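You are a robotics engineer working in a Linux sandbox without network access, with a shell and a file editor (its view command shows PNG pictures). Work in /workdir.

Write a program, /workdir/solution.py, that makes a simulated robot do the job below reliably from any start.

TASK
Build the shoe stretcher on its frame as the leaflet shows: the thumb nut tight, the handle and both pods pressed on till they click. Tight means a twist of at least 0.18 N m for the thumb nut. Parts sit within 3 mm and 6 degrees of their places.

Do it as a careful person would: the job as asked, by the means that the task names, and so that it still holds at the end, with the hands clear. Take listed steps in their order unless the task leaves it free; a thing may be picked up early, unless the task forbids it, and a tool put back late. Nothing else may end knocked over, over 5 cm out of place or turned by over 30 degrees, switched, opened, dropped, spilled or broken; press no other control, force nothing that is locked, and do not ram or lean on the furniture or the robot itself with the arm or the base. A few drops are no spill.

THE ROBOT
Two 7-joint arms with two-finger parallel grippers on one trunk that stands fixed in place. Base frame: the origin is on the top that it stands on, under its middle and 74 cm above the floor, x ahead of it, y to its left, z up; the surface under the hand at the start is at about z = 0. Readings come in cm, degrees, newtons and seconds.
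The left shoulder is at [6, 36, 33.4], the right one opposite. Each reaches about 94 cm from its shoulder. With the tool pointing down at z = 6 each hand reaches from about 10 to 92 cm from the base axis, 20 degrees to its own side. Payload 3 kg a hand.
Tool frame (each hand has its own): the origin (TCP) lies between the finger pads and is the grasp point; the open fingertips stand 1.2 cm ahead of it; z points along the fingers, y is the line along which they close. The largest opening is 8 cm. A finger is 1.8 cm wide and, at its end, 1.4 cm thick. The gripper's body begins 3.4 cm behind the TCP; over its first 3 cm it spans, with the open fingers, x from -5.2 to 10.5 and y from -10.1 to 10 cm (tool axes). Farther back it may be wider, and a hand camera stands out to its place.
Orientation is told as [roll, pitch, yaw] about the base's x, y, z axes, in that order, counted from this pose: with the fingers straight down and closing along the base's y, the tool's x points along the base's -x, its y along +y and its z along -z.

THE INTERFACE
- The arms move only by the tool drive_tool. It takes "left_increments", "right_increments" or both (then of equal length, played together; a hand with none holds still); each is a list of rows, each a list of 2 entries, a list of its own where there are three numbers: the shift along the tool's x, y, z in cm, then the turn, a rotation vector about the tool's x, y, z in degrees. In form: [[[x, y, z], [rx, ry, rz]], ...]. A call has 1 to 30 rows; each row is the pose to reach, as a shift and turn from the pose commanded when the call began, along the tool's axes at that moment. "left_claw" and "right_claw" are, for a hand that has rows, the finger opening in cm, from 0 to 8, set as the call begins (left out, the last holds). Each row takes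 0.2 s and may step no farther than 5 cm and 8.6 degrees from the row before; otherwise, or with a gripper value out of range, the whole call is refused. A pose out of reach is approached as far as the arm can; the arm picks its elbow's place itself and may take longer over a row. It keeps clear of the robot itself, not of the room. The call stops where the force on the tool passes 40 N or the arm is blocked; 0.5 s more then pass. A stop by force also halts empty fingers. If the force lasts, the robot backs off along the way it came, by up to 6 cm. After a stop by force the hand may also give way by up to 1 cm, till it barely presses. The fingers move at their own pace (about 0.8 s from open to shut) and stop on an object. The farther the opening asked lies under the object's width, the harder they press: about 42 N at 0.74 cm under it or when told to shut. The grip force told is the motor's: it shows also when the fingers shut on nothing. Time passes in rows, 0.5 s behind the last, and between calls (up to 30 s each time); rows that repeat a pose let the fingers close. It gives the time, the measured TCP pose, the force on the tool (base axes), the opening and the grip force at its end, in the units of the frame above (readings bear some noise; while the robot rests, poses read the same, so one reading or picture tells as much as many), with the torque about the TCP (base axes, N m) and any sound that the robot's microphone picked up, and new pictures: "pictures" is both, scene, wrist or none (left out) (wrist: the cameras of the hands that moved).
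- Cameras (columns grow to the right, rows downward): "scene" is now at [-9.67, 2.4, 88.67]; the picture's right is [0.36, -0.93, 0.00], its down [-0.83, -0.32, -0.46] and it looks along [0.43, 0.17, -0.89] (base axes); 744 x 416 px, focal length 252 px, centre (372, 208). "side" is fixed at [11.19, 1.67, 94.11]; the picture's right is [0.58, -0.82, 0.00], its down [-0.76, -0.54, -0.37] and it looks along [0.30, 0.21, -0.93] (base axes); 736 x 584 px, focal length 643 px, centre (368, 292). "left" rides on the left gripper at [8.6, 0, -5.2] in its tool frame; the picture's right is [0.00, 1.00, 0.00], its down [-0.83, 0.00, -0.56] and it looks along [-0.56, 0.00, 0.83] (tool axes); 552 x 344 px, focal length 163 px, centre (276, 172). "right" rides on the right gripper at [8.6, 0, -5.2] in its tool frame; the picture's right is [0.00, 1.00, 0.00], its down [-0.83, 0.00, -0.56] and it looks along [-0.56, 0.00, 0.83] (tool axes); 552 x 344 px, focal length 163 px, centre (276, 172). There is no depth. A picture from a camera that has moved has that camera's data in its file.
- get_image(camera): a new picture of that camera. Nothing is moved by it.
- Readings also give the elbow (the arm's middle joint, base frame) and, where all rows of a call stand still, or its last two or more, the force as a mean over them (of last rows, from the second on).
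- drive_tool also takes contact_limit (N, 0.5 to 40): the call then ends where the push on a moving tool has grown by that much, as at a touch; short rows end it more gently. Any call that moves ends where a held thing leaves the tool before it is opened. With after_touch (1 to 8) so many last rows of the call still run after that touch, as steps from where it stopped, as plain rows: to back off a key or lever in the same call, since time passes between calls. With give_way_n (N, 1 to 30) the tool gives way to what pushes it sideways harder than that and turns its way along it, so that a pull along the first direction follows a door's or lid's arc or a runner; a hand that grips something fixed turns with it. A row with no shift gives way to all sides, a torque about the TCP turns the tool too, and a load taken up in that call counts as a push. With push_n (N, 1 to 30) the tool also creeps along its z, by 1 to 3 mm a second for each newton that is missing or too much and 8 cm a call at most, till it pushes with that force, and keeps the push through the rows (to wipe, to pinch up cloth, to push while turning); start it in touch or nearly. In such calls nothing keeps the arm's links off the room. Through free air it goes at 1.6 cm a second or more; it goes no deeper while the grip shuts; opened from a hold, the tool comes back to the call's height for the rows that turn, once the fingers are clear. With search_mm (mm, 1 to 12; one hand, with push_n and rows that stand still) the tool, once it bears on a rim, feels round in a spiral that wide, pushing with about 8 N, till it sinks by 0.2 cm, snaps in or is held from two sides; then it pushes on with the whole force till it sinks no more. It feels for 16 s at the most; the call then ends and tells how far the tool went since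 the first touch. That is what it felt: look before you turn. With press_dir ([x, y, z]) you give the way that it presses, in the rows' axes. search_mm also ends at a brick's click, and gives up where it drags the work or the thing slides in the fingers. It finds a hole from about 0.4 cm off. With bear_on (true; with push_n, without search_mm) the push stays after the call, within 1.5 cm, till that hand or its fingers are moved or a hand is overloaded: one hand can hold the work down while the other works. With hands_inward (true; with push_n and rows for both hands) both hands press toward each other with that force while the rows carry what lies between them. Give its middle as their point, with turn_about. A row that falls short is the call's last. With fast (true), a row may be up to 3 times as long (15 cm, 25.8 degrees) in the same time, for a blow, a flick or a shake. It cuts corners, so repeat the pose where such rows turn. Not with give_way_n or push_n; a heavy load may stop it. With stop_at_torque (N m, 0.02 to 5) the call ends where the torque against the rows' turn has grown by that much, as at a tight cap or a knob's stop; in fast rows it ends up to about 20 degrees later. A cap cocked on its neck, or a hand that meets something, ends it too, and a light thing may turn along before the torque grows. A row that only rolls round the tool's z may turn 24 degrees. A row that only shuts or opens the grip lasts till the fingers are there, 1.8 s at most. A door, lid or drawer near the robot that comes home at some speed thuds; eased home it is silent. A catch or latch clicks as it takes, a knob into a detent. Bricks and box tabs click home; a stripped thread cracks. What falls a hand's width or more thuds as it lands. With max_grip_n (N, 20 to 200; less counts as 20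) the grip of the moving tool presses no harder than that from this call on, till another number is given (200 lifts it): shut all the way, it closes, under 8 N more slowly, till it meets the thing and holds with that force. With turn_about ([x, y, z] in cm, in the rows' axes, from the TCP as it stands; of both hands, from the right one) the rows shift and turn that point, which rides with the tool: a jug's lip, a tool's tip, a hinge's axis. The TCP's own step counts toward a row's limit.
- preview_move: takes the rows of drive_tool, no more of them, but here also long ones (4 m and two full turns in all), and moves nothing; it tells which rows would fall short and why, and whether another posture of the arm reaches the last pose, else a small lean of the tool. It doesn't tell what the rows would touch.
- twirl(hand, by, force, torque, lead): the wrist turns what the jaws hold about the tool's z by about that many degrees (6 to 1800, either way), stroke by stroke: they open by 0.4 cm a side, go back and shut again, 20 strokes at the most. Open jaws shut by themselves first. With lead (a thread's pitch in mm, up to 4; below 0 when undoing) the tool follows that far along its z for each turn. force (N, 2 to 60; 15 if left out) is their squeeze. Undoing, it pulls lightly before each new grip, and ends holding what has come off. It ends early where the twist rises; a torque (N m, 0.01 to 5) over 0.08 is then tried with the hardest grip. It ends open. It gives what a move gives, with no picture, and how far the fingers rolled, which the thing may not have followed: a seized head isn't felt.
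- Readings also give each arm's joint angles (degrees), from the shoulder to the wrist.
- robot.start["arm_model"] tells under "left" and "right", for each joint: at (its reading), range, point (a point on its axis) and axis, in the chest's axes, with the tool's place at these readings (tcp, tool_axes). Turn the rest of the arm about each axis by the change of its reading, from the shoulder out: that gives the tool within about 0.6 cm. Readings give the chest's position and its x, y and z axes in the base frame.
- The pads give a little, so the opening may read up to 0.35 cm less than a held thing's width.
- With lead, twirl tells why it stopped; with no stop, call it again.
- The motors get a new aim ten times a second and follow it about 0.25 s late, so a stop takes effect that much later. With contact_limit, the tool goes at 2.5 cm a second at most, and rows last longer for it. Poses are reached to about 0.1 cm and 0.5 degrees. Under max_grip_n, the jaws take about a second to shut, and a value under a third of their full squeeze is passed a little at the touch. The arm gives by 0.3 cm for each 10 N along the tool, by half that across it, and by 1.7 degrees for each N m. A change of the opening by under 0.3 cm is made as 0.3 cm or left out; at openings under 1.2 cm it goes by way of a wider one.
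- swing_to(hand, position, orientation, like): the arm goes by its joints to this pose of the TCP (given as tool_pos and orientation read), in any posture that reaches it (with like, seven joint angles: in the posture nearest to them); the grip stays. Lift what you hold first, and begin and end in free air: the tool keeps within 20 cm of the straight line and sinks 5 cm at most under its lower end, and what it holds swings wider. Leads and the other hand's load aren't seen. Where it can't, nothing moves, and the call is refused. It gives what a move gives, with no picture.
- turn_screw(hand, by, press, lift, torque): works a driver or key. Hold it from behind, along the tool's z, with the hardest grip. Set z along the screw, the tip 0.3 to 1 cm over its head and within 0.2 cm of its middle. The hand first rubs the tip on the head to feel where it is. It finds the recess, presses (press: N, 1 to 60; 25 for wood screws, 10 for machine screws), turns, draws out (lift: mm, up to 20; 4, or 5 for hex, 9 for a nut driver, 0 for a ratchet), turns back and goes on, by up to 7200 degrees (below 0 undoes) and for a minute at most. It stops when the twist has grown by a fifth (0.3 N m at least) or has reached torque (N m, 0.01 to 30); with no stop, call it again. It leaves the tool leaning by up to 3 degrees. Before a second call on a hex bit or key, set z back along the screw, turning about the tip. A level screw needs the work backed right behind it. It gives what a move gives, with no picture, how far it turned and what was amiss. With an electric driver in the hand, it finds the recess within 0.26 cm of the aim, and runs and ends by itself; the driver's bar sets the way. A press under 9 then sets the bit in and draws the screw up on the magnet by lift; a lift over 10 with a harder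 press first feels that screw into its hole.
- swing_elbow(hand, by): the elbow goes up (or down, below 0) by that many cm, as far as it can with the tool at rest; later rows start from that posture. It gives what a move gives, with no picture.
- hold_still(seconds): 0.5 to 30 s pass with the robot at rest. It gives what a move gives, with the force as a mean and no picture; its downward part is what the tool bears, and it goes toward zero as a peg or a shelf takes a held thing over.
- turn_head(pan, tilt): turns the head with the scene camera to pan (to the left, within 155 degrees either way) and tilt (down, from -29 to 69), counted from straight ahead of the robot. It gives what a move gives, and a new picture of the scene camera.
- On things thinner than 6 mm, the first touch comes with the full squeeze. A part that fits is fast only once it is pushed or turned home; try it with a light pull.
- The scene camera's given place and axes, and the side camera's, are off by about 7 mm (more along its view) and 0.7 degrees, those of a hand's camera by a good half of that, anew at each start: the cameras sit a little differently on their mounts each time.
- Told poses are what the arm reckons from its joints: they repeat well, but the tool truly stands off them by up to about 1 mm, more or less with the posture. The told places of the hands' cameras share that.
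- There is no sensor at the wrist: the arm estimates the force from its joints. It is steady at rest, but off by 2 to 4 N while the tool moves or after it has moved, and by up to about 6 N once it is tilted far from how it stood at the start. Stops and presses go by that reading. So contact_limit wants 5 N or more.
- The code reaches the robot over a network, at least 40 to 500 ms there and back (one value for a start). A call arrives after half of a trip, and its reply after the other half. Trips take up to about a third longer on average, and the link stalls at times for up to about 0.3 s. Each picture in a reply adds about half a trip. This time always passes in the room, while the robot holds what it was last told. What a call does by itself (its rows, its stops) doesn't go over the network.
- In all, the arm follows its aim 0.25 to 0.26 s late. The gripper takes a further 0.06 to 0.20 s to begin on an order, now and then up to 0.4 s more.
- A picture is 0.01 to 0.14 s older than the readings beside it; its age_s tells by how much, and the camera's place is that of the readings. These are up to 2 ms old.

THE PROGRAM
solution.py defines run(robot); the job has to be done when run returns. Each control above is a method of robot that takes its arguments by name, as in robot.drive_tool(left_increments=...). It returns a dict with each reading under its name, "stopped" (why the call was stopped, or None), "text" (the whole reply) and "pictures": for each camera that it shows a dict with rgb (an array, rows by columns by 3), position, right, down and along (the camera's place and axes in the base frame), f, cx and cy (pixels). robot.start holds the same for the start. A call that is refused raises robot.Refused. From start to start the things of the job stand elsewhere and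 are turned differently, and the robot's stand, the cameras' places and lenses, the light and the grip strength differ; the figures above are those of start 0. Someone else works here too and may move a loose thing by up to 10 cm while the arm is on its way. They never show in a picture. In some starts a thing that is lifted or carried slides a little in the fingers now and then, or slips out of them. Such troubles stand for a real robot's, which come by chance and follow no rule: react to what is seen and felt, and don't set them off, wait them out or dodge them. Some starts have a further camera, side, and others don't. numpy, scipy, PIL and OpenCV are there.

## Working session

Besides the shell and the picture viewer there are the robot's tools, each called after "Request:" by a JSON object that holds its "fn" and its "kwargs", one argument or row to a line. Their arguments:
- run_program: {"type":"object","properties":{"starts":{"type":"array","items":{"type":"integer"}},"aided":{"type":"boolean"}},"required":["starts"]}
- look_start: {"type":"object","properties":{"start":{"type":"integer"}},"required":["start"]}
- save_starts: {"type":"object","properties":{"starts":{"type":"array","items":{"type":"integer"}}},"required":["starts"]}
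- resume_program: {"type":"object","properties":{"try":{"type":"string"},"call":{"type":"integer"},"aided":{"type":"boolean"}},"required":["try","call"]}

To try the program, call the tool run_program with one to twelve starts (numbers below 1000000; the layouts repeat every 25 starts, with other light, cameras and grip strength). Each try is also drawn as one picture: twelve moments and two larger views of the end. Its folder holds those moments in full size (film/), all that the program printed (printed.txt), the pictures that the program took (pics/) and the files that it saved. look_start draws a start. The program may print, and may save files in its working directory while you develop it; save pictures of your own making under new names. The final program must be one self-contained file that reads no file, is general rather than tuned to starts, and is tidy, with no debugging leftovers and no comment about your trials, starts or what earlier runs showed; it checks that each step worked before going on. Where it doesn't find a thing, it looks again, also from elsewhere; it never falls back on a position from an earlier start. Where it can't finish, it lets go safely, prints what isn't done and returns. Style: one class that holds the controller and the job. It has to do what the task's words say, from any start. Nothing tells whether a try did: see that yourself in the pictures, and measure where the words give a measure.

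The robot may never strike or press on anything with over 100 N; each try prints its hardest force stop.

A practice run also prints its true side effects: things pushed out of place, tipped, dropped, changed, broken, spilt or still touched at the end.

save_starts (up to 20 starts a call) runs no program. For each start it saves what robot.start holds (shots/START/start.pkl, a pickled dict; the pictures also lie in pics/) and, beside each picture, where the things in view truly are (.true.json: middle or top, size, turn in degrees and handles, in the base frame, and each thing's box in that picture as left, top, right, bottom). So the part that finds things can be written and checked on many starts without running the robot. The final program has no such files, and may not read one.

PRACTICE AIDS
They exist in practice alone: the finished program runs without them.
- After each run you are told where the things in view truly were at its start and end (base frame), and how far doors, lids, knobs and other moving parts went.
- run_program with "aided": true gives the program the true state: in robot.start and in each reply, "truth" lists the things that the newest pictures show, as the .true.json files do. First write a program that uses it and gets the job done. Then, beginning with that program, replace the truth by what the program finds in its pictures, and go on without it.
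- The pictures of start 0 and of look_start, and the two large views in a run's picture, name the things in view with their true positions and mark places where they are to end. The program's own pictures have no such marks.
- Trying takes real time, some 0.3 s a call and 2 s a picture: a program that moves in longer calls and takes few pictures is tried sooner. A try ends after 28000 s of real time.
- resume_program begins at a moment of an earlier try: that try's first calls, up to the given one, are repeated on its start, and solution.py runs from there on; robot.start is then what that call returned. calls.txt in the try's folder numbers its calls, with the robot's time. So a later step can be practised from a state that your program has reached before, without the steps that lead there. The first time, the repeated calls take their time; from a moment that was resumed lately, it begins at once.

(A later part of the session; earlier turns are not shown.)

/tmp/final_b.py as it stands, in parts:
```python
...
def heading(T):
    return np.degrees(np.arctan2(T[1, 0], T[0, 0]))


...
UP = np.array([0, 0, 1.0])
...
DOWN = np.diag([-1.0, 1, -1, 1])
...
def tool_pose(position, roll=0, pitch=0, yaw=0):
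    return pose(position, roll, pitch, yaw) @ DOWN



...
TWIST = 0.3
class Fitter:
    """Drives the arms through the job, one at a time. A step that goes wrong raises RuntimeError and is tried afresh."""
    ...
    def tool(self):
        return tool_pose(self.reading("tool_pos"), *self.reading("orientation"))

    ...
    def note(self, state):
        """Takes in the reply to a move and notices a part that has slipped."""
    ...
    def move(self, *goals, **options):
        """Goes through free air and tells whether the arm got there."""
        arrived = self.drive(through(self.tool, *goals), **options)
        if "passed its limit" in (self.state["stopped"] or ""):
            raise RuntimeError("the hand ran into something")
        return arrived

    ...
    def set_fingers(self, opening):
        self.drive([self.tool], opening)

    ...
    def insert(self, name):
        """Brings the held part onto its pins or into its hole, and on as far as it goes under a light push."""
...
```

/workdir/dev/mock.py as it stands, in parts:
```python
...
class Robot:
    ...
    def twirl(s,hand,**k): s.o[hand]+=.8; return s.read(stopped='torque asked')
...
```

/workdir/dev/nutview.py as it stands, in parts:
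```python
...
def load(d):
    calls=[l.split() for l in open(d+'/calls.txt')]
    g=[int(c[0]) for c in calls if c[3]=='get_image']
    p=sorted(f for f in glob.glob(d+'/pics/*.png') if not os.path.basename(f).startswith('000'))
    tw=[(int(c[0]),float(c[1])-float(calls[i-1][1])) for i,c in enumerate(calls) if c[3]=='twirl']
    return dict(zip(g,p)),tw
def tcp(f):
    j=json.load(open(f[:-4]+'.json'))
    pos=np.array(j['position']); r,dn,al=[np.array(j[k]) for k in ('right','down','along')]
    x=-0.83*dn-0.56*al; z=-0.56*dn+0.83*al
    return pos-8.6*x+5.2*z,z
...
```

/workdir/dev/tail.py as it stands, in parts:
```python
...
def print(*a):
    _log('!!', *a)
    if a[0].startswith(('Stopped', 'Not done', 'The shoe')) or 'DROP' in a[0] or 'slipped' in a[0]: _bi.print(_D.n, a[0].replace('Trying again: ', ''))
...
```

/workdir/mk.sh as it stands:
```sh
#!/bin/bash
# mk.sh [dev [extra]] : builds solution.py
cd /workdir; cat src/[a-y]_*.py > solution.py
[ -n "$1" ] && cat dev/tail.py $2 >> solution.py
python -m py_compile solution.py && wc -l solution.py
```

Request:
{"fn": "run_program", "kwargs": {
  "starts": [800,803,805,807,809,811,814,816,818,820,822,823]
}}

```text
start 800: the program ran to its end; ended at 953 s after 363 calls; force stops 0; side effects: none; picture: runs/049_start800/film.png
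truly, at the start (base frame, cm): left toe half middle [47.7, -0.1, 2.2], turned -60.0 degrees; right toe half middle [25.0, -5.7, 2.2], turned -121.0 degrees; heel block middle [48.6, 41.9, 2.2], turned -63.0 degrees; cone spindle middle [25.7, 26.8, 2.6], turned 77.0 degrees; knurled wheel middle [48.7, 31.9, 3.4], turned 92.0 degrees; yoke plate middle [48.9, 25.6, 1.8], turned -88.0 degrees; thumb nut middle [42.0, 12.5, 0.7], turned -20.0 degrees; stretcher handle middle [28.7, 40.2, 2.6], turned 77.0 degrees; white bunion pod middle [42.2, 32.7, 0.8], turned -110.0 degrees; blue bunion pod middle [34.9, 31.9, 0.8], turned 176.0 degrees; leaflet middle [64.6, 17.0, 13.3], turned -90.0 degrees; fittings board middle [49.0, 21.9, 1.0], turned -88.0 degrees; stretcher frame middle [36.5, 14.8, 4.0], turned -90.0 degrees; green strap middle [43.5, 61.5, 0.4]; wing nut middle [52.3, -20.2, 1.2], turned -90.0 degrees; green strap end middle [53.3, 61.6, 0.6], turned -90.0 degrees
truly, at the end (base frame, cm): left toe half middle [38.8, 8.4, 3.6], turned -90.0 degrees; right toe half middle [34.3, 8.4, 3.6], turned -90.0 degrees; heel block middle [36.5, 22.0, 3.6], turned -89.0 degrees; cone spindle middle [36.4, 21.1, 3.8], turned -180.0 degrees; knurled wheel middle [36.4, 27.0, 3.7], turned 1.0 degrees; yoke plate middle [36.6, 11.7, 5.9], turned -90.0 degrees; thumb nut middle [36.5, 10.6, 6.8], turned -76.0 degrees; stretcher handle middle [36.3, 30.4, 3.8], turned 178.0 degrees; white bunion pod middle [39.0, 7.4, 4.3], turned -83.0 degrees; blue bunion pod middle [34.1, 6.4, 4.0], turned -93.0 degrees; stretcher frame middle [36.5, 14.8, 4.0], turned -90.0 degrees; fittings board middle [49.0, 21.9, 1.0], turned -88.0 degrees; pale lift middle [36.3, -18.0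, 0.4], turned -95.0 degrees; dark lift middle [27.5, -17.9, 0.4], turned -83.0 degrees; spindle rest middle [26.5, 30.3, 1.2], turned -103.0 degrees; leaflet middle [64.6, 17.0, 13.3], turned -90.0 degrees
The white pod does not lie where it seemed to.
The shoe stretcher is built.

start 803: the program ran to its end; ended at 830 s after 314 calls; force stops 0; side effects: none; picture: runs/049_start803/film.png
truly, at the start (base frame, cm): left toe half middle [52.3, -4.1, 2.2], turned -90.0 degrees; right toe half middle [23.6, -4.7, 2.2], turned -85.0 degrees; heel block middle [40.3, 37.7, 2.2], turned 172.0 degrees; cone spindle middle [28.0, 24.7, 2.6], turned 88.0 degrees; knurled wheel middle [47.0, 28.8, 3.4], turned 94.0 degrees; yoke plate middle [47.5, 22.5, 1.8], turned -86.0 degrees; thumb nut middle [11.3, 18.3, 0.7], turned -21.0 degrees; stretcher handle middle [28.6, 38.5, 2.6], turned 88.0 degrees; white bunion pod middle [15.5, 10.6, 0.8], turned -41.0 degrees; blue bunion pod middle [40.4, -9.7, 0.8], turned -120.0 degrees; leaflet middle [64.6, 12.0, 13.3], turned -90.0 degrees; green strap end middle [33.7, 56.6, 0.6], turned -90.0 degrees; green strap middle [43.5, 56.5, 0.4]; red strap end middle [35.6, 62.6, 0.6], turned -90.0 degrees; red strap middle [43.5, 62.6, 0.4]; fittings board middle [47.8, 18.8, 1.0], turned -86.0 degrees
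truly, at the end (base frame, cm): left toe half middle [38.8, 3.3, 3.6], turned -90.0 degrees; right toe half middle [34.2, 3.3, 3.6], turned -90.0 degrees; heel block middle [36.5, 17.0, 3.6], turned -90.0 degrees; cone spindle middle [36.4, 16.1, 3.8], turned 1.0 degrees; knurled wheel middle [36.3, 21.9, 3.7], turned 1.0 degrees; yoke plate middle [36.5, 6.6, 5.9], turned -90.0 degrees; thumb nut middle [36.5, 5.6, 6.8], turned -56.0 degrees; stretcher handle middle [36.3, 25.3, 3.8], turned 179.0 degrees; white bunion pod middle [39.0, 2.4, 4.3], turned -70.0 degrees; blue bunion pod middle [34.0, 1.3, 4.0], turned -150.0 degrees; stretcher frame middle [36.5, 9.7, 4.0], turned -90.0 degrees; fittings board middle [47.8, 18.8, 1.0], turned -85.0 degrees; pale lift middle [36.4, -23.0, 0.4], turned -95.0 degrees; dark lift middle [27.5, -22.9, 0.4], turned -83.0 degrees; leaflet middle [64.6, 12.0, 13.3], turned -90.0 degrees; rubber top piece middle [45.0, -23.0, 0.4], turned -80.0 degrees
Trying again: the right half slipped out of the fingers.
The shoe stretcher is built.

start 805: the program ran to its end; ended at 911 s after 323 calls; force stops 0; side effects: none; picture: runs/049_start805/film.png
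truly, at the start (base frame, cm): left toe half middle [48.7, -7.5, 2.2], turned -88.0 degrees; right toe half middle [15.6, 1.5, 2.2], turned -119.0 degrees; heel block middle [43.3, 42.3, 2.2], turned -8.0 degrees; cone spindle middle [28.3, 19.6, 2.6], turned 89.0 degrees; knurled wheel middle [45.4, 27.7, 3.4], turned 85.0 degrees; yoke plate middle [44.9, 21.3, 1.8], turned -94.0 degrees; thumb nut middle [45.4, 34.7, 0.7], turned 178.0 degrees; stretcher handle middle [28.7, 33.3, 2.6], turned 89.0 degrees; white bunion pod middle [50.4, 14.3, 0.8], turned 58.0 degrees; blue bunion pod middle [36.3, 31.7, 0.8], turned 5.0 degrees; leaflet middle [64.6, 12.0, 13.3], turned -90.0 degrees; green strap middle [43.5, 56.5, 0.4]; fittings board middle [44.7, 17.7, 1.0], turned -94.0 degrees; green strap end middle [53.3, 56.6, 0.6], turned -90.0 degrees; green strap end middle [33.7, 56.6, 0.6], turned -90.0 degrees; wing nut middle [52.3, -25.1, 1.2], turned -90.0 degrees
truly, at the end (base frame, cm): left toe half middle [38.7, 3.3, 3.6], turned -90.0 degrees; right toe half middle [34.2, 3.3, 3.6], turned -90.0 degrees; heel block middle [36.4, 16.9, 3.6], turned -90.0 degrees; cone spindle middle [36.5, 16.0, 3.8], turned 0.0 degrees; knurled wheel middle [36.5, 22.1, 3.7], turned 1.0 degrees; yoke plate middle [36.5, 6.6, 5.9], turned -90.0 degrees; thumb nut middle [36.4, 5.5, 6.8], turned 89.0 degrees; stretcher handle middle [36.5, 25.3, 3.8], turned 1.0 degrees; white bunion pod middle [38.9, 2.4, 4.3], turned 44.0 degrees; blue bunion pod middle [34.0, 1.3, 4.0], turned -129.0 degrees; stretcher frame middle [36.4, 9.7, 4.0], turned -90.0 degrees; fittings board middle [44.7, 17.7, 1.0], turned -94.0 degrees; spindle rest middle [28.4, 23.1, 1.2], turned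 -91.0 degrees; pale lift middle [36.4, -23.0, 0.4], turned -95.0 degrees; dark lift middle [27.5, -22.9, 0.4], turned -83.0 degrees; leaflet middle [64.6, 12.0, 13.3], turned -90.0 degrees
The shoe stretcher is built.

start 807: the program ran to its end; ended at 858 s after 328 calls; force stops 0; side effects: none; picture: runs/049_start807/film.png
truly, at the start (base frame, cm): left toe half middle [50.4, -1.3, 2.2], turned -91.0 degrees; right toe half middle [23.3, 5.4, 2.2], turned -117.0 degrees; heel block middle [28.1, 50.8, 2.2], turned -106.0 degrees; cone spindle middle [23.5, 28.6, 2.6], turned 112.0 degrees; knurled wheel middle [45.0, 33.0, 3.4], turned 92.0 degrees; yoke plate middle [45.2, 26.6, 1.8], turned -88.0 degrees; thumb nut middle [49.3, 45.3, 0.7], turned 173.0 degrees; stretcher handle middle [18.4, 41.3, 2.6], turned 112.0 degrees; white bunion pod middle [47.1, 39.1, 0.8], turned -102.0 degrees; blue bunion pod middle [22.1, 15.6, 0.8], turned -62.0 degrees; leaflet middle [64.6, 22.0, 13.3], turned -90.0 degrees; green strap end middle [33.7, 66.6, 0.6], turned -90.0 degrees; green strap middle [43.5, 66.5, 0.4]; green strap end middle [53.3, 66.6, 0.6], turned -90.0 degrees; red strap end middle [35.6, 72.6, 0.6], turned -90.0 degrees; red strap middle [43.5, 72.6, 0.4]
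truly, at the end (base frame, cm): left toe half middle [38.7, 13.3, 3.6], turned -90.0 degrees; right toe half middle [34.2, 13.3, 3.6], turned -90.0 degrees; heel block middle [36.4, 27.0, 3.6], turned -90.0 degrees; cone spindle middle [36.4, 26.1, 3.8], turned 0.0 degrees; knurled wheel middle [36.4, 32.0, 3.7], turned 1.0 degrees; yoke plate middle [36.5, 16.6, 5.9], turned -90.0 degrees; thumb nut middle [36.4, 15.6, 6.8], turned 154.0 degrees; stretcher handle middle [36.4, 35.4, 3.8], turned -180.0 degrees; white bunion pod middle [38.9, 12.4, 4.3], turned -63.0 degrees; blue bunion pod middle [34.0, 11.4, 4.0], turned -128.0 degrees; stretcher frame middle [36.4, 19.7, 4.0], turned -90.0 degrees; fittings board middle [45.4, 23.0, 1.0], turned -88.0 degrees; spindle rest middle [22.1, 31.9, 1.2], turned -68.0 degrees; pale lift middle [36.4, -13.0, 0.4], turned -95.0 degrees; dark lift middle [27.5, -12.9, 0.4], turned -83.0 degrees; leaflet middle [64.6, 22.0, 13.3], turned -90.0 degrees
The shoe stretcher is built.

start 809: the program ran to its end; ended at 800 s after 312 calls; force stops 0; side effects: none; picture: runs/049_start809/film.png
truly, at the start (base frame, cm): left toe half middle [44.4, -8.6, 2.2], turned -75.0 degrees; right toe half middle [25.7, -10.9, 2.2], turned -111.0 degrees; heel block middle [10.2, 10.8, 2.2], turned -41.0 degrees; cone spindle middle [26.6, 19.9, 2.6], turned 82.0 degrees; knurled wheel middle [47.4, 29.1, 3.4], turned 97.0 degrees; yoke plate middle [48.2, 22.8, 1.8], turned -83.0 degrees; thumb nut middle [47.0, 2.8, 0.7], turned 127.0 degrees; stretcher handle middle [28.5, 33.6, 2.6], turned 82.0 degrees; white bunion pod middle [13.1, 0.7, 0.8], turned -123.0 degrees; blue bunion pod middle [50.0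, 35.7, 0.8], turned 9.0 degrees; leaflet middle [64.6, 12.0, 13.3], turned -90.0 degrees; fittings board middle [48.7, 19.2, 1.0], turned -83.0 degrees; green strap end middle [53.3, 56.6, 0.6], turned -90.0 degrees; green strap middle [43.5, 56.5, 0.4]; wing nut middle [52.3, -25.1, 1.2], turned -90.0 degrees; rubber top piece middle [45.0, -23.0, 0.4], turned -80.0 degrees
truly, at the end (base frame, cm): left toe half middle [38.7, 3.3, 3.6], turned -90.0 degrees; right toe half middle [34.1, 3.3, 3.6], turned -90.0 degrees; heel block middle [36.4, 17.0, 3.6], turned -90.0 degrees; cone spindle middle [36.4, 16.0, 3.8], turned 0.0 degrees; knurled wheel middle [36.4, 21.9, 3.7], turned 1.0 degrees; yoke plate middle [36.4, 6.6, 5.9], turned -90.0 degrees; thumb nut middle [36.4, 5.5, 6.8], turned 61.0 degrees; stretcher handle middle [36.4, 25.3, 3.8], turned 176.0 degrees; white bunion pod middle [38.9, 2.3, 4.3], turned -62.0 degrees; blue bunion pod middle [34.0, 1.3, 4.0], turned -138.0 degrees; stretcher frame middle [36.4, 9.7, 4.0], turned -90.0 degrees; spindle rest middle [27.1, 23.5, 1.2], turned -98.0 degrees; fittings board middle [48.7, 19.2, 1.0], turned -83.0 degrees; pale lift middle [36.4, -23.0, 0.4], turned -95.0 degrees; dark lift middle [27.5, -22.9, 0.4], turned -83.0 degrees; leaflet middle [64.6, 12.0, 13.3], turned -90.0 degrees
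The shoe stretcher is built.

start 811: the program ran to its end; ended at 768 s after 278 calls; force stops 0; side effects: none; picture: runs/049_start811/film.png
truly, at the start (base frame, cm): left toe half middle [47.7, -7.0, 2.2], turned -105.0 degrees; right toe half middle [19.4, -2.2, 2.2], turned -53.0 degrees; heel block middle [31.5, 41.0, 2.2], turned -164.0 degrees; cone spindle middle [22.8, 17.9, 2.6], turned 79.0 degrees; knurled wheel middle [48.9, 31.5, 3.4], turned 85.0 degrees; yoke plate middle [48.3, 25.2, 1.8], turned -95.0 degrees; thumb nut middle [36.5, 28.7, 0.7], turned 85.0 degrees; stretcher handle middle [25.6, 31.4, 2.6], turned 79.0 degrees; white bunion pod middle [29.3, -0.7, 0.8], turned -165.0 degrees; blue bunion pod middle [43.4, 5.0, 0.8], turned 150.0 degrees; leaflet middle [64.6, 12.0, 13.3], turned -90.0 degrees; green strap middle [43.5, 56.5, 0.4]; green strap end middle [33.7, 56.6, 0.6], turned -90.0 degrees; green strap end middle [53.3, 56.6, 0.6], turned -90.0 degrees; red strap middle [43.5, 62.6, 0.4]; red strap end middle [35.6, 62.6, 0.6], turned -90.0 degrees
truly, at the end (base frame, cm): left toe half middle [38.7, 3.3, 3.6], turned -91.0 degrees; right toe half middle [34.2, 3.4, 3.6], turned -90.0 degrees; heel block middle [36.5, 17.0, 3.6], turned -90.0 degrees; cone spindle middle [36.6, 16.1, 3.8], turned 0.0 degrees; knurled wheel middle [36.6, 22.0, 3.7], turned 0.0 degrees; yoke plate middle [36.5, 6.6, 5.9], turned -90.0 degrees; thumb nut middle [36.5, 5.6, 6.8], turned 17.0 degrees; stretcher handle middle [36.7, 25.3, 3.8], turned 179.0 degrees; white bunion pod middle [38.9, 2.4, 4.3], turned -69.0 degrees; blue bunion pod middle [34.0, 1.5, 4.0], turned -141.0 degrees; stretcher frame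 middle [36.5, 9.7, 4.0], turned -90.0 degrees; spindle rest middle [23.5, 21.5, 1.2], turned -102.0 degrees; pale lift middle [36.4, -23.0, 0.4], turned -95.0 degrees; fittings board middle [47.9, 21.6, 1.0], turned -95.0 degrees; dark lift middle [27.5, -22.9, 0.4], turned -83.0 degrees; leaflet middle [64.6, 12.0, 13.3], turned -90.0 degrees
The shoe stretcher is built.

start 814: the program ran to its end; ended at 786 s after 336 calls; force stops 0; side effects: none; picture: runs/049_start814/film.png
truly, at the start (base frame, cm): left toe half middle [48.3, -4.2, 2.2], turned -77.0 degrees; right toe half middle [17.5, 2.8, 2.2], turned -78.0 degrees; heel block middle [52.6, 43.9, 2.2], turned -37.0 degrees; cone spindle middle [25.4, 19.8, 2.6], turned 89.0 degrees; knurled wheel middle [49.2, 34.2, 3.4], turned 79.0 degrees; yoke plate middle [48.0, 28.0, 1.8], turned -101.0 degrees; thumb nut middle [46.3, 8.3, 0.7], turned -88.0 degrees; stretcher handle middle [25.8, 33.6, 2.6], turned 89.0 degrees; white bunion pod middle [31.8, 15.1, 0.8], turned -134.0 degrees; blue bunion pod middle [12.4, 13.9, 0.8], turned -59.0 degrees; green strap end middle [53.3, 61.6, 0.6], turned -90.0 degrees; green strap middle [43.5, 61.5, 0.4]; leaflet middle [64.6, 17.0, 13.3], turned -90.0 degrees; red strap end middle [51.4, 67.6, 0.6], turned -90.0 degrees; green strap end middle [33.7, 61.6, 0.6], turned -90.0 degrees; red strap middle [43.5, 67.6, 0.4]
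truly, at the end (base frame, cm): left toe half middle [38.8, 8.4, 3.6], turned -90.0 degrees; right toe half middle [34.3, 8.4, 3.6], turned -90.0 degrees; heel block middle [36.5, 22.1, 3.6], turned -89.0 degrees; cone spindle middle [36.5, 21.1, 3.8], turned 1.0 degrees; knurled wheel middle [36.4, 27.1, 3.7], turned 1.0 degrees; yoke plate middle [36.6, 11.7, 5.9], turned -90.0 degrees; thumb nut middle [36.5, 10.6, 6.8], turned -114.0 degrees; stretcher handle middle [36.3, 30.4, 3.8], turned -180.0 degrees; white bunion pod middle [39.0, 7.4, 4.3], turned -78.0 degrees; blue bunion pod middle [34.1, 6.4, 4.0], turned -155.0 degrees; stretcher frame middle [36.5, 14.8, 4.0], turned -90.0 degrees; spindle rest middle [25.6, 23.4, 1.2], turned -91.0 degrees; fittings board middle [47.2, 24.4, 1.0], turned -101.0 degrees; pale lift middle [36.4, -18.0, 0.4], turned -95.0 degrees; dark lift middle [27.5, -17.9, 0.4], turned -83.0 degrees; leaflet middle [64.6, 17.0, 13.3], turned -90.0 degrees
The shoe stretcher is built.

start 816: the program ran to its end; ended at 866 s after 334 calls; force stops 0; side effects: none; picture: runs/049_start816/film.png
truly, at the start (base frame, cm): left toe half middle [48.8, -0.8, 2.2], turned -115.0 degrees; right toe half middle [20.4, 8.8, 2.2], turned -70.0 degrees; heel block middle [39.0, 39.9, 2.2], turned 16.0 degrees; cone spindle middle [23.0, 27.8, 2.6], turned 108.0 degrees; knurled wheel middle [48.9, 37.6, 3.4], turned 84.0 degrees; yoke plate middle [49.0, 31.2, 1.8], turned -89.0 degrees; thumb nut middle [33.5, 2.4, 0.7], turned -153.0 degrees; stretcher handle middle [18.7, 40.9, 2.6], turned 108.0 degrees; white bunion pod middle [41.5, 31.1, 0.8], turned -117.0 degrees; blue bunion pod middle [49.5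, 44.8, 0.8], turned -91.0 degrees; leaflet middle [64.6, 22.0, 13.3], turned -90.0 degrees; wing nut middle [52.3, -15.2, 1.2], turned -90.0 degrees; green strap middle [43.5, 66.5, 0.4]; green strap end middle [33.7, 66.6, 0.6], turned -90.0 degrees; green strap end middle [53.3, 66.6, 0.6], turned -90.0 degrees; rubber top piece middle [45.0, -13.0, 0.4], turned -80.0 degrees
truly, at the end (base frame, cm): left toe half middle [38.8, 13.3, 3.6], turned -90.0 degrees; right toe half middle [34.3, 13.3, 3.6], turned -90.0 degrees; heel block middle [36.5, 27.0, 3.6], turned -90.0 degrees; cone spindle middle [36.5, 26.0, 3.8], turned 0.0 degrees; knurled wheel middle [36.5, 31.9, 3.7], turned 0.0 degrees; yoke plate middle [36.6, 16.6, 5.9], turned -90.0 degrees; thumb nut middle [36.5, 15.5, 6.8], turned 172.0 degrees; stretcher handle middle [36.5, 35.3, 3.8], turned -180.0 degrees; white bunion pod middle [39.0, 12.3, 4.3], turned -60.0 degrees; blue bunion pod middle [34.1, 11.3, 4.0], turned -47.0 degrees; stretcher frame middle [36.5, 19.7, 4.0], turned -90.0 degrees; fittings board middle [49.2, 27.6, 1.0], turned -89.0 degrees; pale lift middle [36.3, -13.0, 0.4], turned -95.0 degrees; spindle rest middle [21.9, 31.2, 1.2], turned -72.0 degrees; dark lift middle [27.5, -12.9, 0.4], turned -83.0 degrees; leaflet middle [64.6, 22.0, 13.3], turned -90.0 degrees
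The shoe stretcher is built.

start 818: the program ran to its end; ended at 793 s after 320 calls; force stops 0; side effects: none; picture: runs/049_start818/film.png
truly, at the start (base frame, cm): left toe half middle [50.4, -2.0, 2.2], turned -101.0 degrees; right toe half middle [26.8, -1.4, 2.2], turned -64.0 degrees; heel block middle [51.9, 39.7, 2.2], turned -166.0 degrees; cone spindle middle [27.7, 20.5, 2.6], turned 98.0 degrees; knurled wheel middle [50.1, 29.7, 3.4], turned 90.0 degrees; yoke plate middle [50.1, 23.3, 1.8], turned -90.0 degrees; thumb nut middle [41.7, 33.4, 0.7], turned -71.0 degrees; stretcher handle middle [25.8, 34.1, 2.6], turned 98.0 degrees; white bunion pod middle [16.6, 9.8, 0.8], turned -8.0 degrees; blue bunion pod middle [34.2, 29.5, 0.8], turned 93.0 degrees; leaflet middle [64.6, 12.0, 13.3], turned -90.0 degrees; green strap end middle [33.7, 56.6, 0.6], turned -90.0 degrees; green strap middle [43.5, 56.5, 0.4]; fittings board middle [50.1, 19.7, 1.0], turned -90.0 degrees; red strap end middle [35.6, 62.6, 0.6], turned -90.0 degrees; red strap middle [43.5, 62.6, 0.4]
truly, at the end (base frame, cm): left toe half middle [38.8, 3.3, 3.6], turned -90.0 degrees; right toe half middle [34.2, 3.3, 3.6], turned -90.0 degrees; heel block middle [36.5, 17.0, 3.6], turned -90.0 degrees; cone spindle middle [36.6, 16.1, 3.8], turned 0.0 degrees; knurled wheel middle [36.6, 22.0, 3.7], turned -1.0 degrees; yoke plate middle [36.5, 6.6, 5.9], turned -91.0 degrees; thumb nut middle [36.5, 5.5, 6.8], turned -59.0 degrees; stretcher handle middle [36.7, 25.3, 3.8], turned 179.0 degrees; white bunion pod middle [38.9, 2.3, 4.3], turned -70.0 degrees; blue bunion pod middle [34.0, 1.4, 4.0], turned -130.0 degrees; stretcher frame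 middle [36.5, 9.7, 4.0], turned -90.0 degrees; spindle rest middle [27.2, 24.0, 1.2], turned -82.0 degrees; pale lift middle [36.4, -23.0, 0.4], turned -95.0 degrees; fittings board middle [50.1, 19.7, 1.0], turned -90.0 degrees; dark lift middle [27.5, -22.9, 0.4], turned -83.0 degrees; leaflet middle [64.6, 12.0, 13.3], turned -90.0 degrees
Trying again: the nut slipped out of the fingers.
Trying again: no way to a pose was found.
The shoe stretcher is built.

start 820: the program ran to its end; ended at 1010 s after 314 calls; force stops 1, the hardest at 48 N; side effects: none; picture: runs/049_start820/film.png
truly, at the start (base frame, cm): left toe half middle [49.8, 15.0, 2.2], turned -96.0 degrees; right toe half middle [15.1, 20.7, 2.2], turned -82.0 degrees; heel block middle [37.7, 53.1, 2.2], turned 73.0 degrees; cone spindle middle [22.1, 39.3, 2.6], turned 96.0 degrees; knurled wheel middle [49.0, 48.0, 3.4], turned 92.0 degrees; yoke plate middle [49.2, 41.6, 1.8], turned -88.0 degrees; thumb nut middle [34.8, 8.5, 0.7], turned -17.0 degrees; stretcher handle middle [20.7, 53.0, 2.6], turned 96.0 degrees; white bunion pod middle [21.3, 61.0, 0.8], turned -31.0 degrees; blue bunion pod middle [49.4, 55.3, 0.8], turned -52.0 degrees; wing nut middle [52.3, -5.2, 1.2], turned -90.0 degrees; green strap end middle [33.7, 76.6, 0.6], turned -90.0 degrees; leaflet middle [64.6, 32.0, 13.3], turned -90.0 degrees; red strap end middle [35.6, 82.6, 0.6], turned -90.0 degrees; rubber top piece middle [45.0, -3.0, 0.4], turned -80.0 degrees; leaflet middle [64.6, -23.0, 13.3], turned -90.0 degrees
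truly, at the end (base frame, cm): left toe half middle [38.8, 23.4, 3.6], turned -90.0 degrees; right toe half middle [34.2, 23.3, 3.6], turned -90.0 degrees; heel block middle [36.5, 37.0, 3.6], turned -89.0 degrees; cone spindle middle [36.5, 36.1, 3.8], turned -180.0 degrees; knurled wheel middle [36.4, 42.0, 3.7], turned 1.0 degrees; yoke plate middle [36.6, 26.6, 5.9], turned -89.0 degrees; thumb nut middle [36.5, 25.6, 6.8], turned 170.0 degrees; stretcher handle middle [36.4, 45.4, 3.8], turned 5.0 degrees; white bunion pod middle [39.0, 22.4, 4.3], turned -69.0 degrees; blue bunion pod middle [34.0, 21.4, 4.0], turned -126.0 degrees; stretcher frame middle [36.5, 29.7, 4.0], turned -90.0 degrees; leaflet middle [64.6, 32.0, 13.3], turned -90.0 degrees; pale lift middle [36.3, -3.0, 0.4], turned -95.0 degrees; rubber top piece middle [45.0, -3.0, 0.4], turned -80.0 degrees; fittings board middle [49.3, 38.0, 1.0], turned -89.0 degrees; dark lift middle [27.5, -2.9, 0.4], turned -83.0 degrees
The shoe stretcher is built.

start 822: the program ran to its end; ended at 918 s after 351 calls; force stops 0; side effects: none; picture: runs/049_start822/film.png
truly, at the start (base frame, cm): left toe half middle [49.1, -10.3, 2.2], turned -105.0 degrees; right toe half middle [23.9, -6.3, 2.2], turned -86.0 degrees; heel block middle [46.9, 38.0, 2.2], turned 0.0 degrees; cone spindle middle [26.6, 22.1, 2.6], turned 98.0 degrees; knurled wheel middle [47.5, 27.8, 3.4], turned 91.0 degrees; yoke plate middle [47.6, 21.4, 1.8], turned -89.0 degrees; thumb nut middle [20.7, 5.8, 0.7], turned -39.0 degrees; stretcher handle middle [24.7, 35.8, 2.6], turned 98.0 degrees; white bunion pod middle [32.8, -11.7, 0.8], turned -37.0 degrees; blue bunion pod middle [41.6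, 18.3, 0.8], turned 116.0 degrees; wing nut middle [52.3, -25.2, 1.2], turned -90.0 degrees; leaflet middle [64.6, 12.0, 13.3], turned -90.0 degrees; green strap end middle [53.3, 56.6, 0.6], turned -90.0 degrees; leaflet middle [64.6, -43.0, 13.3], turned -90.0 degrees; green strap middle [43.5, 56.5, 0.4]; rubber top piece middle [45.0, -23.0, 0.4], turned -80.0 degrees
truly, at the end (base frame, cm): left toe half middle [38.7, 3.3, 3.6], turned -90.0 degrees; right toe half middle [34.2, 3.3, 3.6], turned -90.0 degrees; heel block middle [36.4, 17.0, 3.6], turned -90.0 degrees; cone spindle middle [36.5, 16.1, 3.8], turned 180.0 degrees; knurled wheel middle [36.5, 21.9, 3.7], turned 178.0 degrees; yoke plate middle [36.4, 6.6, 5.9], turned -90.0 degrees; thumb nut middle [36.4, 5.5, 6.8], turned -143.0 degrees; stretcher handle middle [36.5, 25.3, 3.8], turned 180.0 degrees; white bunion pod middle [38.9, 2.4, 4.3], turned -72.0 degrees; blue bunion pod middle [34.0, 1.3, 4.0], turned -177.0 degrees; stretcher frame middle [36.4, 9.7, 4.0], turned -90.0 degrees; fittings board middle [47.6, 17.8, 1.0], turned -89.0 degrees; pale lift middle [36.3, -23.0, 0.4], turned -95.0 degrees; dark lift middle [27.5, -22.9, 0.4], turned -83.0 degrees; leaflet middle [64.6, 12.0, 13.3], turned -90.0 degrees; spindle rest middle [26.1, 25.7, 1.2], turned -82.0 degrees
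Trying again: the nut slipped out of the fingers.
The nut does not lie where it seemed to.
The shoe stretcher is built.

start 823: the program ran to its end; ended at 999 s after 390 calls; force stops 0; side effects: none; picture: runs/049_start823/film.png
truly, at the start (base frame, cm): left toe half middle [51.5, -0.5, 2.2], turned -88.0 degrees; right toe half middle [29.1, 0.9, 2.2], turned -84.0 degrees; heel block middle [36.2, 40.9, 2.2], turned 44.0 degrees; cone spindle middle [22.9, 20.9, 2.6], turned 104.0 degrees; knurled wheel middle [45.7, 33.7, 3.4], turned 92.0 degrees; yoke plate middle [45.9, 27.4, 1.8], turned -88.0 degrees; thumb nut middle [33.2, 49.8, 0.7], turned 44.0 degrees; stretcher handle middle [19.5, 34.2, 2.6], turned 104.0 degrees; white bunion pod middle [30.4, 30.0, 0.8], turned -79.0 degrees; blue bunion pod middle [37.5, -4.5, 0.8], turned 110.0 degrees; leaflet middle [64.6, 17.0, 13.3], turned -90.0 degrees; green strap end middle [53.3, 61.6, 0.6], turned -90.0 degrees; green strap middle [43.5, 61.5, 0.4]; stretcher frame middle [36.5, 14.8, 4.0], turned -90.0 degrees; fittings board middle [46.0, 23.7, 1.0], turned -88.0 degrees; red strap end middle [51.4, 67.6, 0.6], turned -90.0 degrees
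truly, at the end (base frame, cm): left toe half middle [38.8, 8.3, 3.6], turned -90.0 degrees; right toe half middle [34.2, 8.3, 3.6], turned -90.0 degrees; heel block middle [36.5, 22.0, 3.6], turned -90.0 degrees; cone spindle middle [36.5, 21.0, 3.8], turned 0.0 degrees; knurled wheel middle [36.5, 26.9, 3.7], turned 1.0 degrees; yoke plate middle [36.6, 11.6, 5.9], turned -89.0 degrees; thumb nut middle [36.5, 10.5, 6.8], turned -11.0 degrees; stretcher handle middle [36.5, 30.3, 3.8], turned 180.0 degrees; white bunion pod middle [39.0, 7.3, 4.3], turned -75.0 degrees; blue bunion pod middle [34.1, 6.3, 4.0], turned -136.0 degrees; stretcher frame middle [36.5, 14.7, 4.0], turned -90.0 degrees; fittings board middle [46.0, 23.7, 1.0], turned -88.0 degrees; spindle rest middle [22.1, 24.3, 1.2], turned -76.0 degrees; pale lift middle [36.4, -18.0, 0.4], turned -95.0 degrees; dark lift middle [27.5, -17.9, 0.4], turned -83.0 degrees; leaflet middle [64.6, 17.0, 13.3], turned -90.0 degrees
The left half does not lie where it seemed to.
Trying again: no way to a pose was found.
Trying again: the nut slipped out of the fingers.
The shoe stretcher is built.
```

```bash
cd /workdir; for s in 818 822 823 820; do d=runs/049_start$s; echo "== $s"; ls $d | tr '\n' ' '; echo; grep -n "twirl" $d/calls.txt | tr '\n' ';'; echo; done; sed -n 1,5p runs/049_start818/calls.txt; cat dev/nutview.py
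```

```text
== 818
calls.txt film film.png pics printed.txt solution.py 
209:209 469.3 s twirl;212:212 521.5 s twirl;215:215 574.8 s twirl;218:218 592.7 s twirl;
== 822
calls.txt film film.png pics printed.txt solution.py 
235:235 564.1 s twirl;238:238 615.2 s twirl;241:241 666.5 s twirl;244:244 683.0 s twirl;
== 823
calls.txt film film.png pics printed.txt solution.py 
251:251 595.4 s twirl;254:254 647.6 s twirl;257:257 700.1 s twirl;260:260 727.0 s twirl;
== 820
calls.txt film film.png pics printed.txt solution.py 
190:190 466.4 s twirl;193:193 519.1 s twirl;196:196 571.1 s twirl;199:199 637.2 s twirl;202:202 697.8 s twirl;205:205 761.4 s twirl;
1 3.9 s drive_tool
2 5.8 s drive_tool
3 5.9 s get_image
4 9.4 s drive_tool
5 9.6 s get_image
import glob,cv2,numpy as np,os,json,sys
def load(d):
    calls=[l.split() for l in open(d+'/calls.txt')]
    g=[int(c[0]) for c in calls if c[3]=='get_image']
    p=sorted(f for f in glob.glob(d+'/pics/*.png') if not os.path.basename(f).startswith('000'))
    tw=[(int(c[0]),float(c[1])-float(calls[i-1][1])) for i,c in enumerate(calls) if c[3]=='twirl']
    return dict(zip(g,p)),tw
def tcp(f):
    j=json.load(open(f[:-4]+'.json'))
    pos=np.array(j['position']); r,dn,al=[np.array(j[k]) for k in ('right','down','along')]
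    x=-0.83*dn-0.56*al; z=-0.56*dn+0.83*al
    return pos-8.6*x+5.2*z,z
if __name__=='__main__':
    for d in sorted(glob.glob('runs/04[34]_*')):
        m,tw=load(d); ns=[n for n in m if n<tw[0][0]][-3:]
        print(d[5:],[(n,os.path.basename(m[n])[4],np.round(tcp(m[n])[0],2).tolist()) for n in ns],np.round(tcp(m[ns[-1]])[1][:2],3),[(n,round(t)) for n,t in tw])
    rows=[]
    for d in sys.argv[1:]:
        m,tw=load('runs/'+d); ns=[n for n in m if n<tw[0][0]][-3:]+[n for n in m if n>tw[0][0]][:1]
        ims=[]
        for n in ns:
            im=cv2.imread(m[n]); im=cv2.resize(im[160:280,216:336],None,fx=3,fy=3,interpolation=cv2.INTER_CUBIC) if n<tw[0][0] else cv2.resize(im[70:250,186:366],None,fx=2,fy=2,interpolation=cv2.INTER_CUBIC)
            cv2.putText(im,d[-3:]+':'+str(n),(5,20),0,0.7,(0,255,255),2); ims.append(im)
        rows.append(np.hstack(ims))
    if rows: cv2.imwrite('pics/nutv.png',np.vstack(rows))
```

View /workdir/runs/049_start823/film.png

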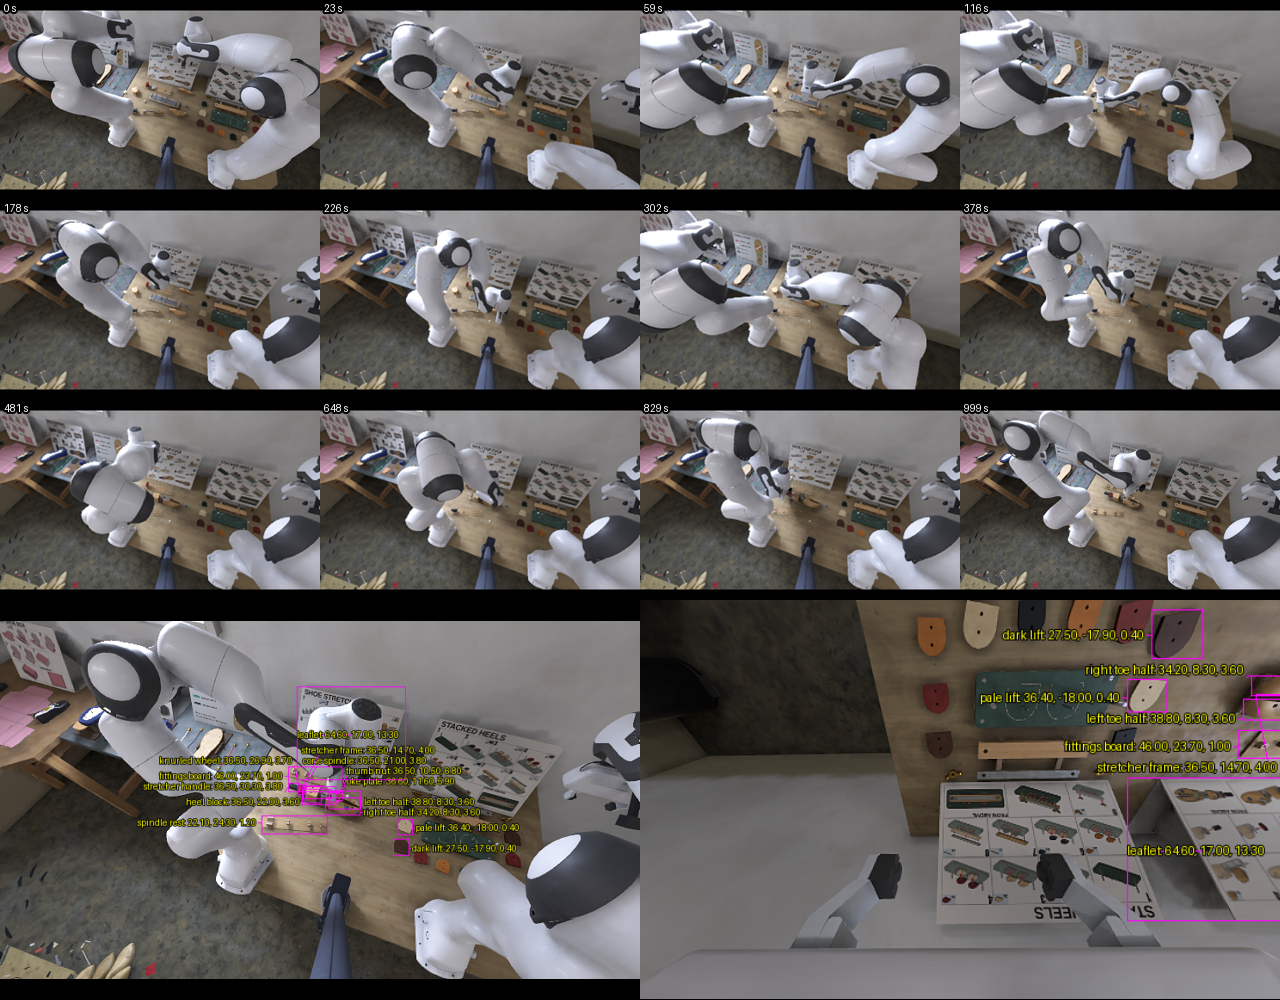

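```bash
cd /workdir; cat > dev/nutview2.py <<'EOF'
import sys; sys.path.insert(0,'dev')
from nutview import *
for d in sorted(glob.glob('runs/049_*')):
    m,tw=load(d)
    print(d[5:],[(n,round(t)) for n,t in tw])
    if d[-3:] in ('818','822','823','820'):
        ns=[n for n in m if tw[0][0]-62<n<tw[-1][0]+6]
        print('   ',[(n,os.path.basename(m[n])[4],np.round(tcp(m[n])[0],1).tolist()) for n in ns])
EOF
python dev/nutview2.py
```

```text
049_start800 [(248, 50), (251, 50), (254, 51), (257, 24)]
049_start803 [(209, 44), (212, 51), (215, 50), (218, 21)]
049_start805 [(188, 42), (191, 51), (194, 52), (197, 35)]
049_start807 [(197, 42), (200, 50), (203, 50), (206, 22)]
049_start809 [(205, 50), (208, 50), (211, 50), (214, 25)]
049_start811 [(167, 51), (170, 51), (173, 51), (176, 16)]
049_start814 [(204, 49), (207, 50), (210, 50), (213, 22)]
049_start816 [(176, 50), (179, 50), (182, 50), (185, 36)]
049_start818 [(209, 52), (212, 50), (215, 52), (218, 16)]
    [(148, 'l', [36.8, 6.6, 8.5]), (150, 'l', [36.9, 6.8, 7.9]), (152, 'l', [36.9, 6.8, 7.1]), (155, 'l', [36.9, 6.7, 11.6]), (157, 'l', [41.8, 33.5, 5.8]), (161, 'l', [41.9, 33.5, 1.2]), (166, 'l', [37.3, 19.1, 18.2]), (168, 'l', [38.1, 20.7, 18.1]), (173, 'l', [40.0, 26.5, 5.9]), (177, 'l', [40.2, 25.0, 1.9]), (180, 'l', [38.0, 36.9, 4.2]), (190, 'l', [38.4, 35.0, 14.8]), (192, 'l', [36.6, 35.8, 14.7]), (196, 'l', [38.1, 36.6, 5.7]), (200, 'l', [38.0, 36.6, 1.3]), (204, 'l', [36.5, 5.6, 9.2]), (206, 'l', [36.4, 5.5, 8.4]), (208, 'l', [36.4, 5.5, 8.0]), (220, 'l', [36.5, 5.7, 12.1]), (222, 'l', [49.0, 29.5, 8.1])]
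049_start820 [(190, 51), (193, 51), (196, 50), (199, 64), (202, 59), (205, 61)]
    [(130, 'l', [36.6, 38.8, 7.5]), (132, 'l', [36.6, 38.5, 6.8]), (134, 'l', [36.6, 38.4, 5.4]), (136, 'l', [36.5, 38.5, 4.7]), (141, 'l', [38.4, 36.3, 15.1]), (143, 'l', [38.0, 54.1, 7.6]), (147, 'l', [38.1, 54.2, 3.3]), (151, 'l', [36.6, 35.8, 9.8]), (153, 'l', [36.6, 35.7, 9.3]), (155, 'l', [36.6, 35.7, 8.3]), (157, 'l', [36.6, 35.6, 4.7]), (160, 'l', [36.5, 35.6, 9.2]), (162, 'l', [49.3, 41.5, 7.1]), (166, 'l', [49.2, 41.5, 2.7]), (169, 'l', [36.6, 26.6, 9.0]), (171, 'l', [36.6, 26.5, 8.3]), (173, 'l', [36.5, 26.5, 7.4]), (176, 'l', [36.5, 26.5, 11.9]), (178, 'l', [34.9, 8.4, 6.0]), (182, 'l', [34.8, 8.4, 1.6]), (185, 'l', [36.6, 25.5, 9.5]), (187, 'l', [36.5, 25.4, 8.8]), (189, 'l', [36.5, 25.4, 8.3]), (207, 'l', [36.5, 25.6, 12.4]), (209, 'l', [48.0, 47.8, 8.3])]
049_start822 [(235, 50), (238, 49), (241, 50), (244, 15)]
    [(179, 'r', [27.8, 7.2, 6.1]), (188, 'r', [27.1, -5.1, 15.2]), (191, 'r', [28.0, -3.3, 15.2]), (198, 'r', [29.3, -3.6, 6.5]), (204, 'l', [29.5, -8.7, 5.2]), (208, 'l', [29.2, -5.2, 2.1]), (212, 'l', [26.2, -8.9, 3.4]), (219, 'l', [27.2, -8.9, 15.1]), (221, 'l', [26.2, -10.6, 15.0]), (223, 'l', [25.5, -8.8, 6.0]), (227, 'l', [25.6, -8.8, 1.5]), (230, 'l', [36.4, 5.4, 9.4]), (232, 'l', [36.5, 5.4, 8.8]), (234, 'l', [36.5, 5.4, 8.2]), (246, 'l', [36.5, 5.5, 12.4]), (248, 'l', [47.5, 27.6, 8.5])]
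049_start823 [(251, 42), (254, 50), (257, 51), (260, 25)]
    [(196, 'l', [35.0, 49.0, 15.1]), (202, 'l', [33.3, 47.7, 15.1]), (210, 'l', [33.1, 50.0, 6.0]), (214, 'l', [33.2, 50.0, 1.6]), (227, 'r', [32.5, 35.8, 15.8]), (230, 'r', [33.9, 37.2, 15.7]), (239, 'l', [34.0, 40.7, 6.0]), (243, 'l', [33.8, 40.7, 1.5]), (246, 'l', [36.3, 10.7, 9.5]), (248, 'l', [36.4, 10.7, 8.8]), (250, 'l', [36.4, 10.7, 8.2]), (262, 'l', [36.5, 10.6, 12.4]), (264, 'l', [45.6, 33.8, 8.5])]
```

```bash
cd /workdir; cat > /tmp/x_tw.py <<'EOF'

def _main(robot):
    me = Fitter.__new__(Fitter)
    me.robot, me.state = robot, robot.start
    me.arm = Record(hand="left"); me.task = "nut"; me.fast = set(); me.lost = set(); me.held = None
    seat = me.tool[:3, 3] * (1, 1, 0) + 6.8 * UP
    _bi.print(robot.start["left_tool_pos"], robot.start["left_orientation"], robot.start["left_joint angles"])
    for k in range(4):
        me.note(robot.twirl(hand="left", by=720, force=20, torque=TWIST, lead=1.0))
        _bi.print(me.state["clock"], me.state["stopped"], me.state["left_tool_pos"], me.state["left_orientation"], me.state["left_opening"], {k: v for k, v in me.state.items() if k in ("fingers rolled", "strokes", "heard", "stops so far")})
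        me.set_fingers(3.7)
        me.move(tool_pose(seat + 1.05 * UP, yaw=heading(me.tool @ DOWN)))
EOF
./mk.sh dev /tmp/x_tw.py
```

```text
2138 solution.py
```

Request:
{"fn": "resume_program", "kwargs": {
  "try": "049_start820",
  "call": 198
}}

```text
start 820: the program ran to its end; ended at 800 s after 12 calls; force stops 0; side effects: none; picture: runs/050_start820/film.png
truly, at the start (base frame, cm): left toe half middle [49.8, 15.0, 2.2], turned -96.0 degrees; right toe half middle [15.1, 20.7, 2.2], turned -82.0 degrees; heel block middle [37.7, 53.1, 2.2], turned 73.0 degrees; cone spindle middle [22.1, 39.3, 2.6], turned 96.0 degrees; knurled wheel middle [49.0, 48.0, 3.4], turned 92.0 degrees; yoke plate middle [49.2, 41.6, 1.8], turned -88.0 degrees; thumb nut middle [34.8, 8.5, 0.7], turned -17.0 degrees; stretcher handle middle [20.7, 53.0, 2.6], turned 96.0 degrees; white bunion pod middle [21.3, 61.0, 0.8], turned -31.0 degrees; blue bunion pod middle [49.4, 55.3, 0.8], turned -52.0 degrees; wing nut middle [52.3, -5.2, 1.2], turned -90.0 degrees; green strap end middle [33.7, 76.6, 0.6], turned -90.0 degrees; leaflet middle [64.6, 32.0, 13.3], turned -90.0 degrees; red strap end middle [35.6, 82.6, 0.6], turned -90.0 degrees; rubber top piece middle [45.0, -3.0, 0.4], turned -80.0 degrees; leaflet middle [64.6, -23.0, 13.3], turned -90.0 degrees
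truly, at the end (base frame, cm): left toe half middle [38.7, 23.3, 3.6], turned -90.0 degrees; right toe half middle [34.2, 23.3, 3.6], turned -90.0 degrees; heel block middle [36.5, 36.9, 3.6], turned -90.0 degrees; cone spindle middle [36.6, 36.1, 3.8], turned 180.0 degrees; knurled wheel middle [49.0, 48.0, 3.4], turned 25.0 degrees; yoke plate middle [36.6, 26.6, 5.9], turned -90.0 degrees; thumb nut middle [36.5, 25.5, 6.8], turned 167.0 degrees; stretcher handle middle [20.8, 53.0, 2.6], turned 93.0 degrees; white bunion pod middle [21.3, 61.0, 0.8], turned -31.0 degrees; blue bunion pod middle [49.4, 55.3, 0.8], turned -52.0 degrees; stretcher frame middle [36.5, 29.7, 4.0], turned -90.0 degrees; fittings board middle [49.3, 38.0, 1.0], turned -88.0 degrees; spindle rest middle [21.8, 42.9, 1.2], turned -84.0 degrees; leaflet middle [64.6, 32.0, 13.3], turned -90.0 degrees; pale lift middle [36.3, -3.0, 0.4], turned -95.0 degrees; rubber top piece middle [45.0, -3.0, 0.4], turned -80.0 degrees
[36.52, 25.49, 7.86] [-0.1, 0.3, -46.2] [12.8, 0.6, 6.0, 169.0, -0.7, 10.6, -26.7]
599.0 the twist at the wrist rose to the torque asked for [36.54, 25.57, 7.84] [-0.1, -0.1, -157.8] 3.75 {'fingers rolled': 127.0, 'strokes': 4}
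658.5 None [36.48, 25.6, 7.7] [-0.1, -0.4, -158.7] 3.75 {'fingers rolled': 720.0, 'strokes': 5}
727.4 the twist at the wrist rose to the torque asked for [36.47, 25.5, 7.81] [0.1, 0.1, -33.9] 3.85 {'fingers rolled': 473.0, 'strokes': 7}
797.5 None [36.44, 25.53, 7.81] [0.1, 0.0, -33.2] 3.7 {'fingers rolled': 720.0, 'strokes': 8}
```

```bash
cd /workdir; cp /tmp/final_b.py solution.py
```

```text
(no output)
```

```bash
cd /workdir; cmp solution.py /tmp/final_b.py && cmp solution.py runs/049_start820/solution.py && echo same
```

```text
same
```

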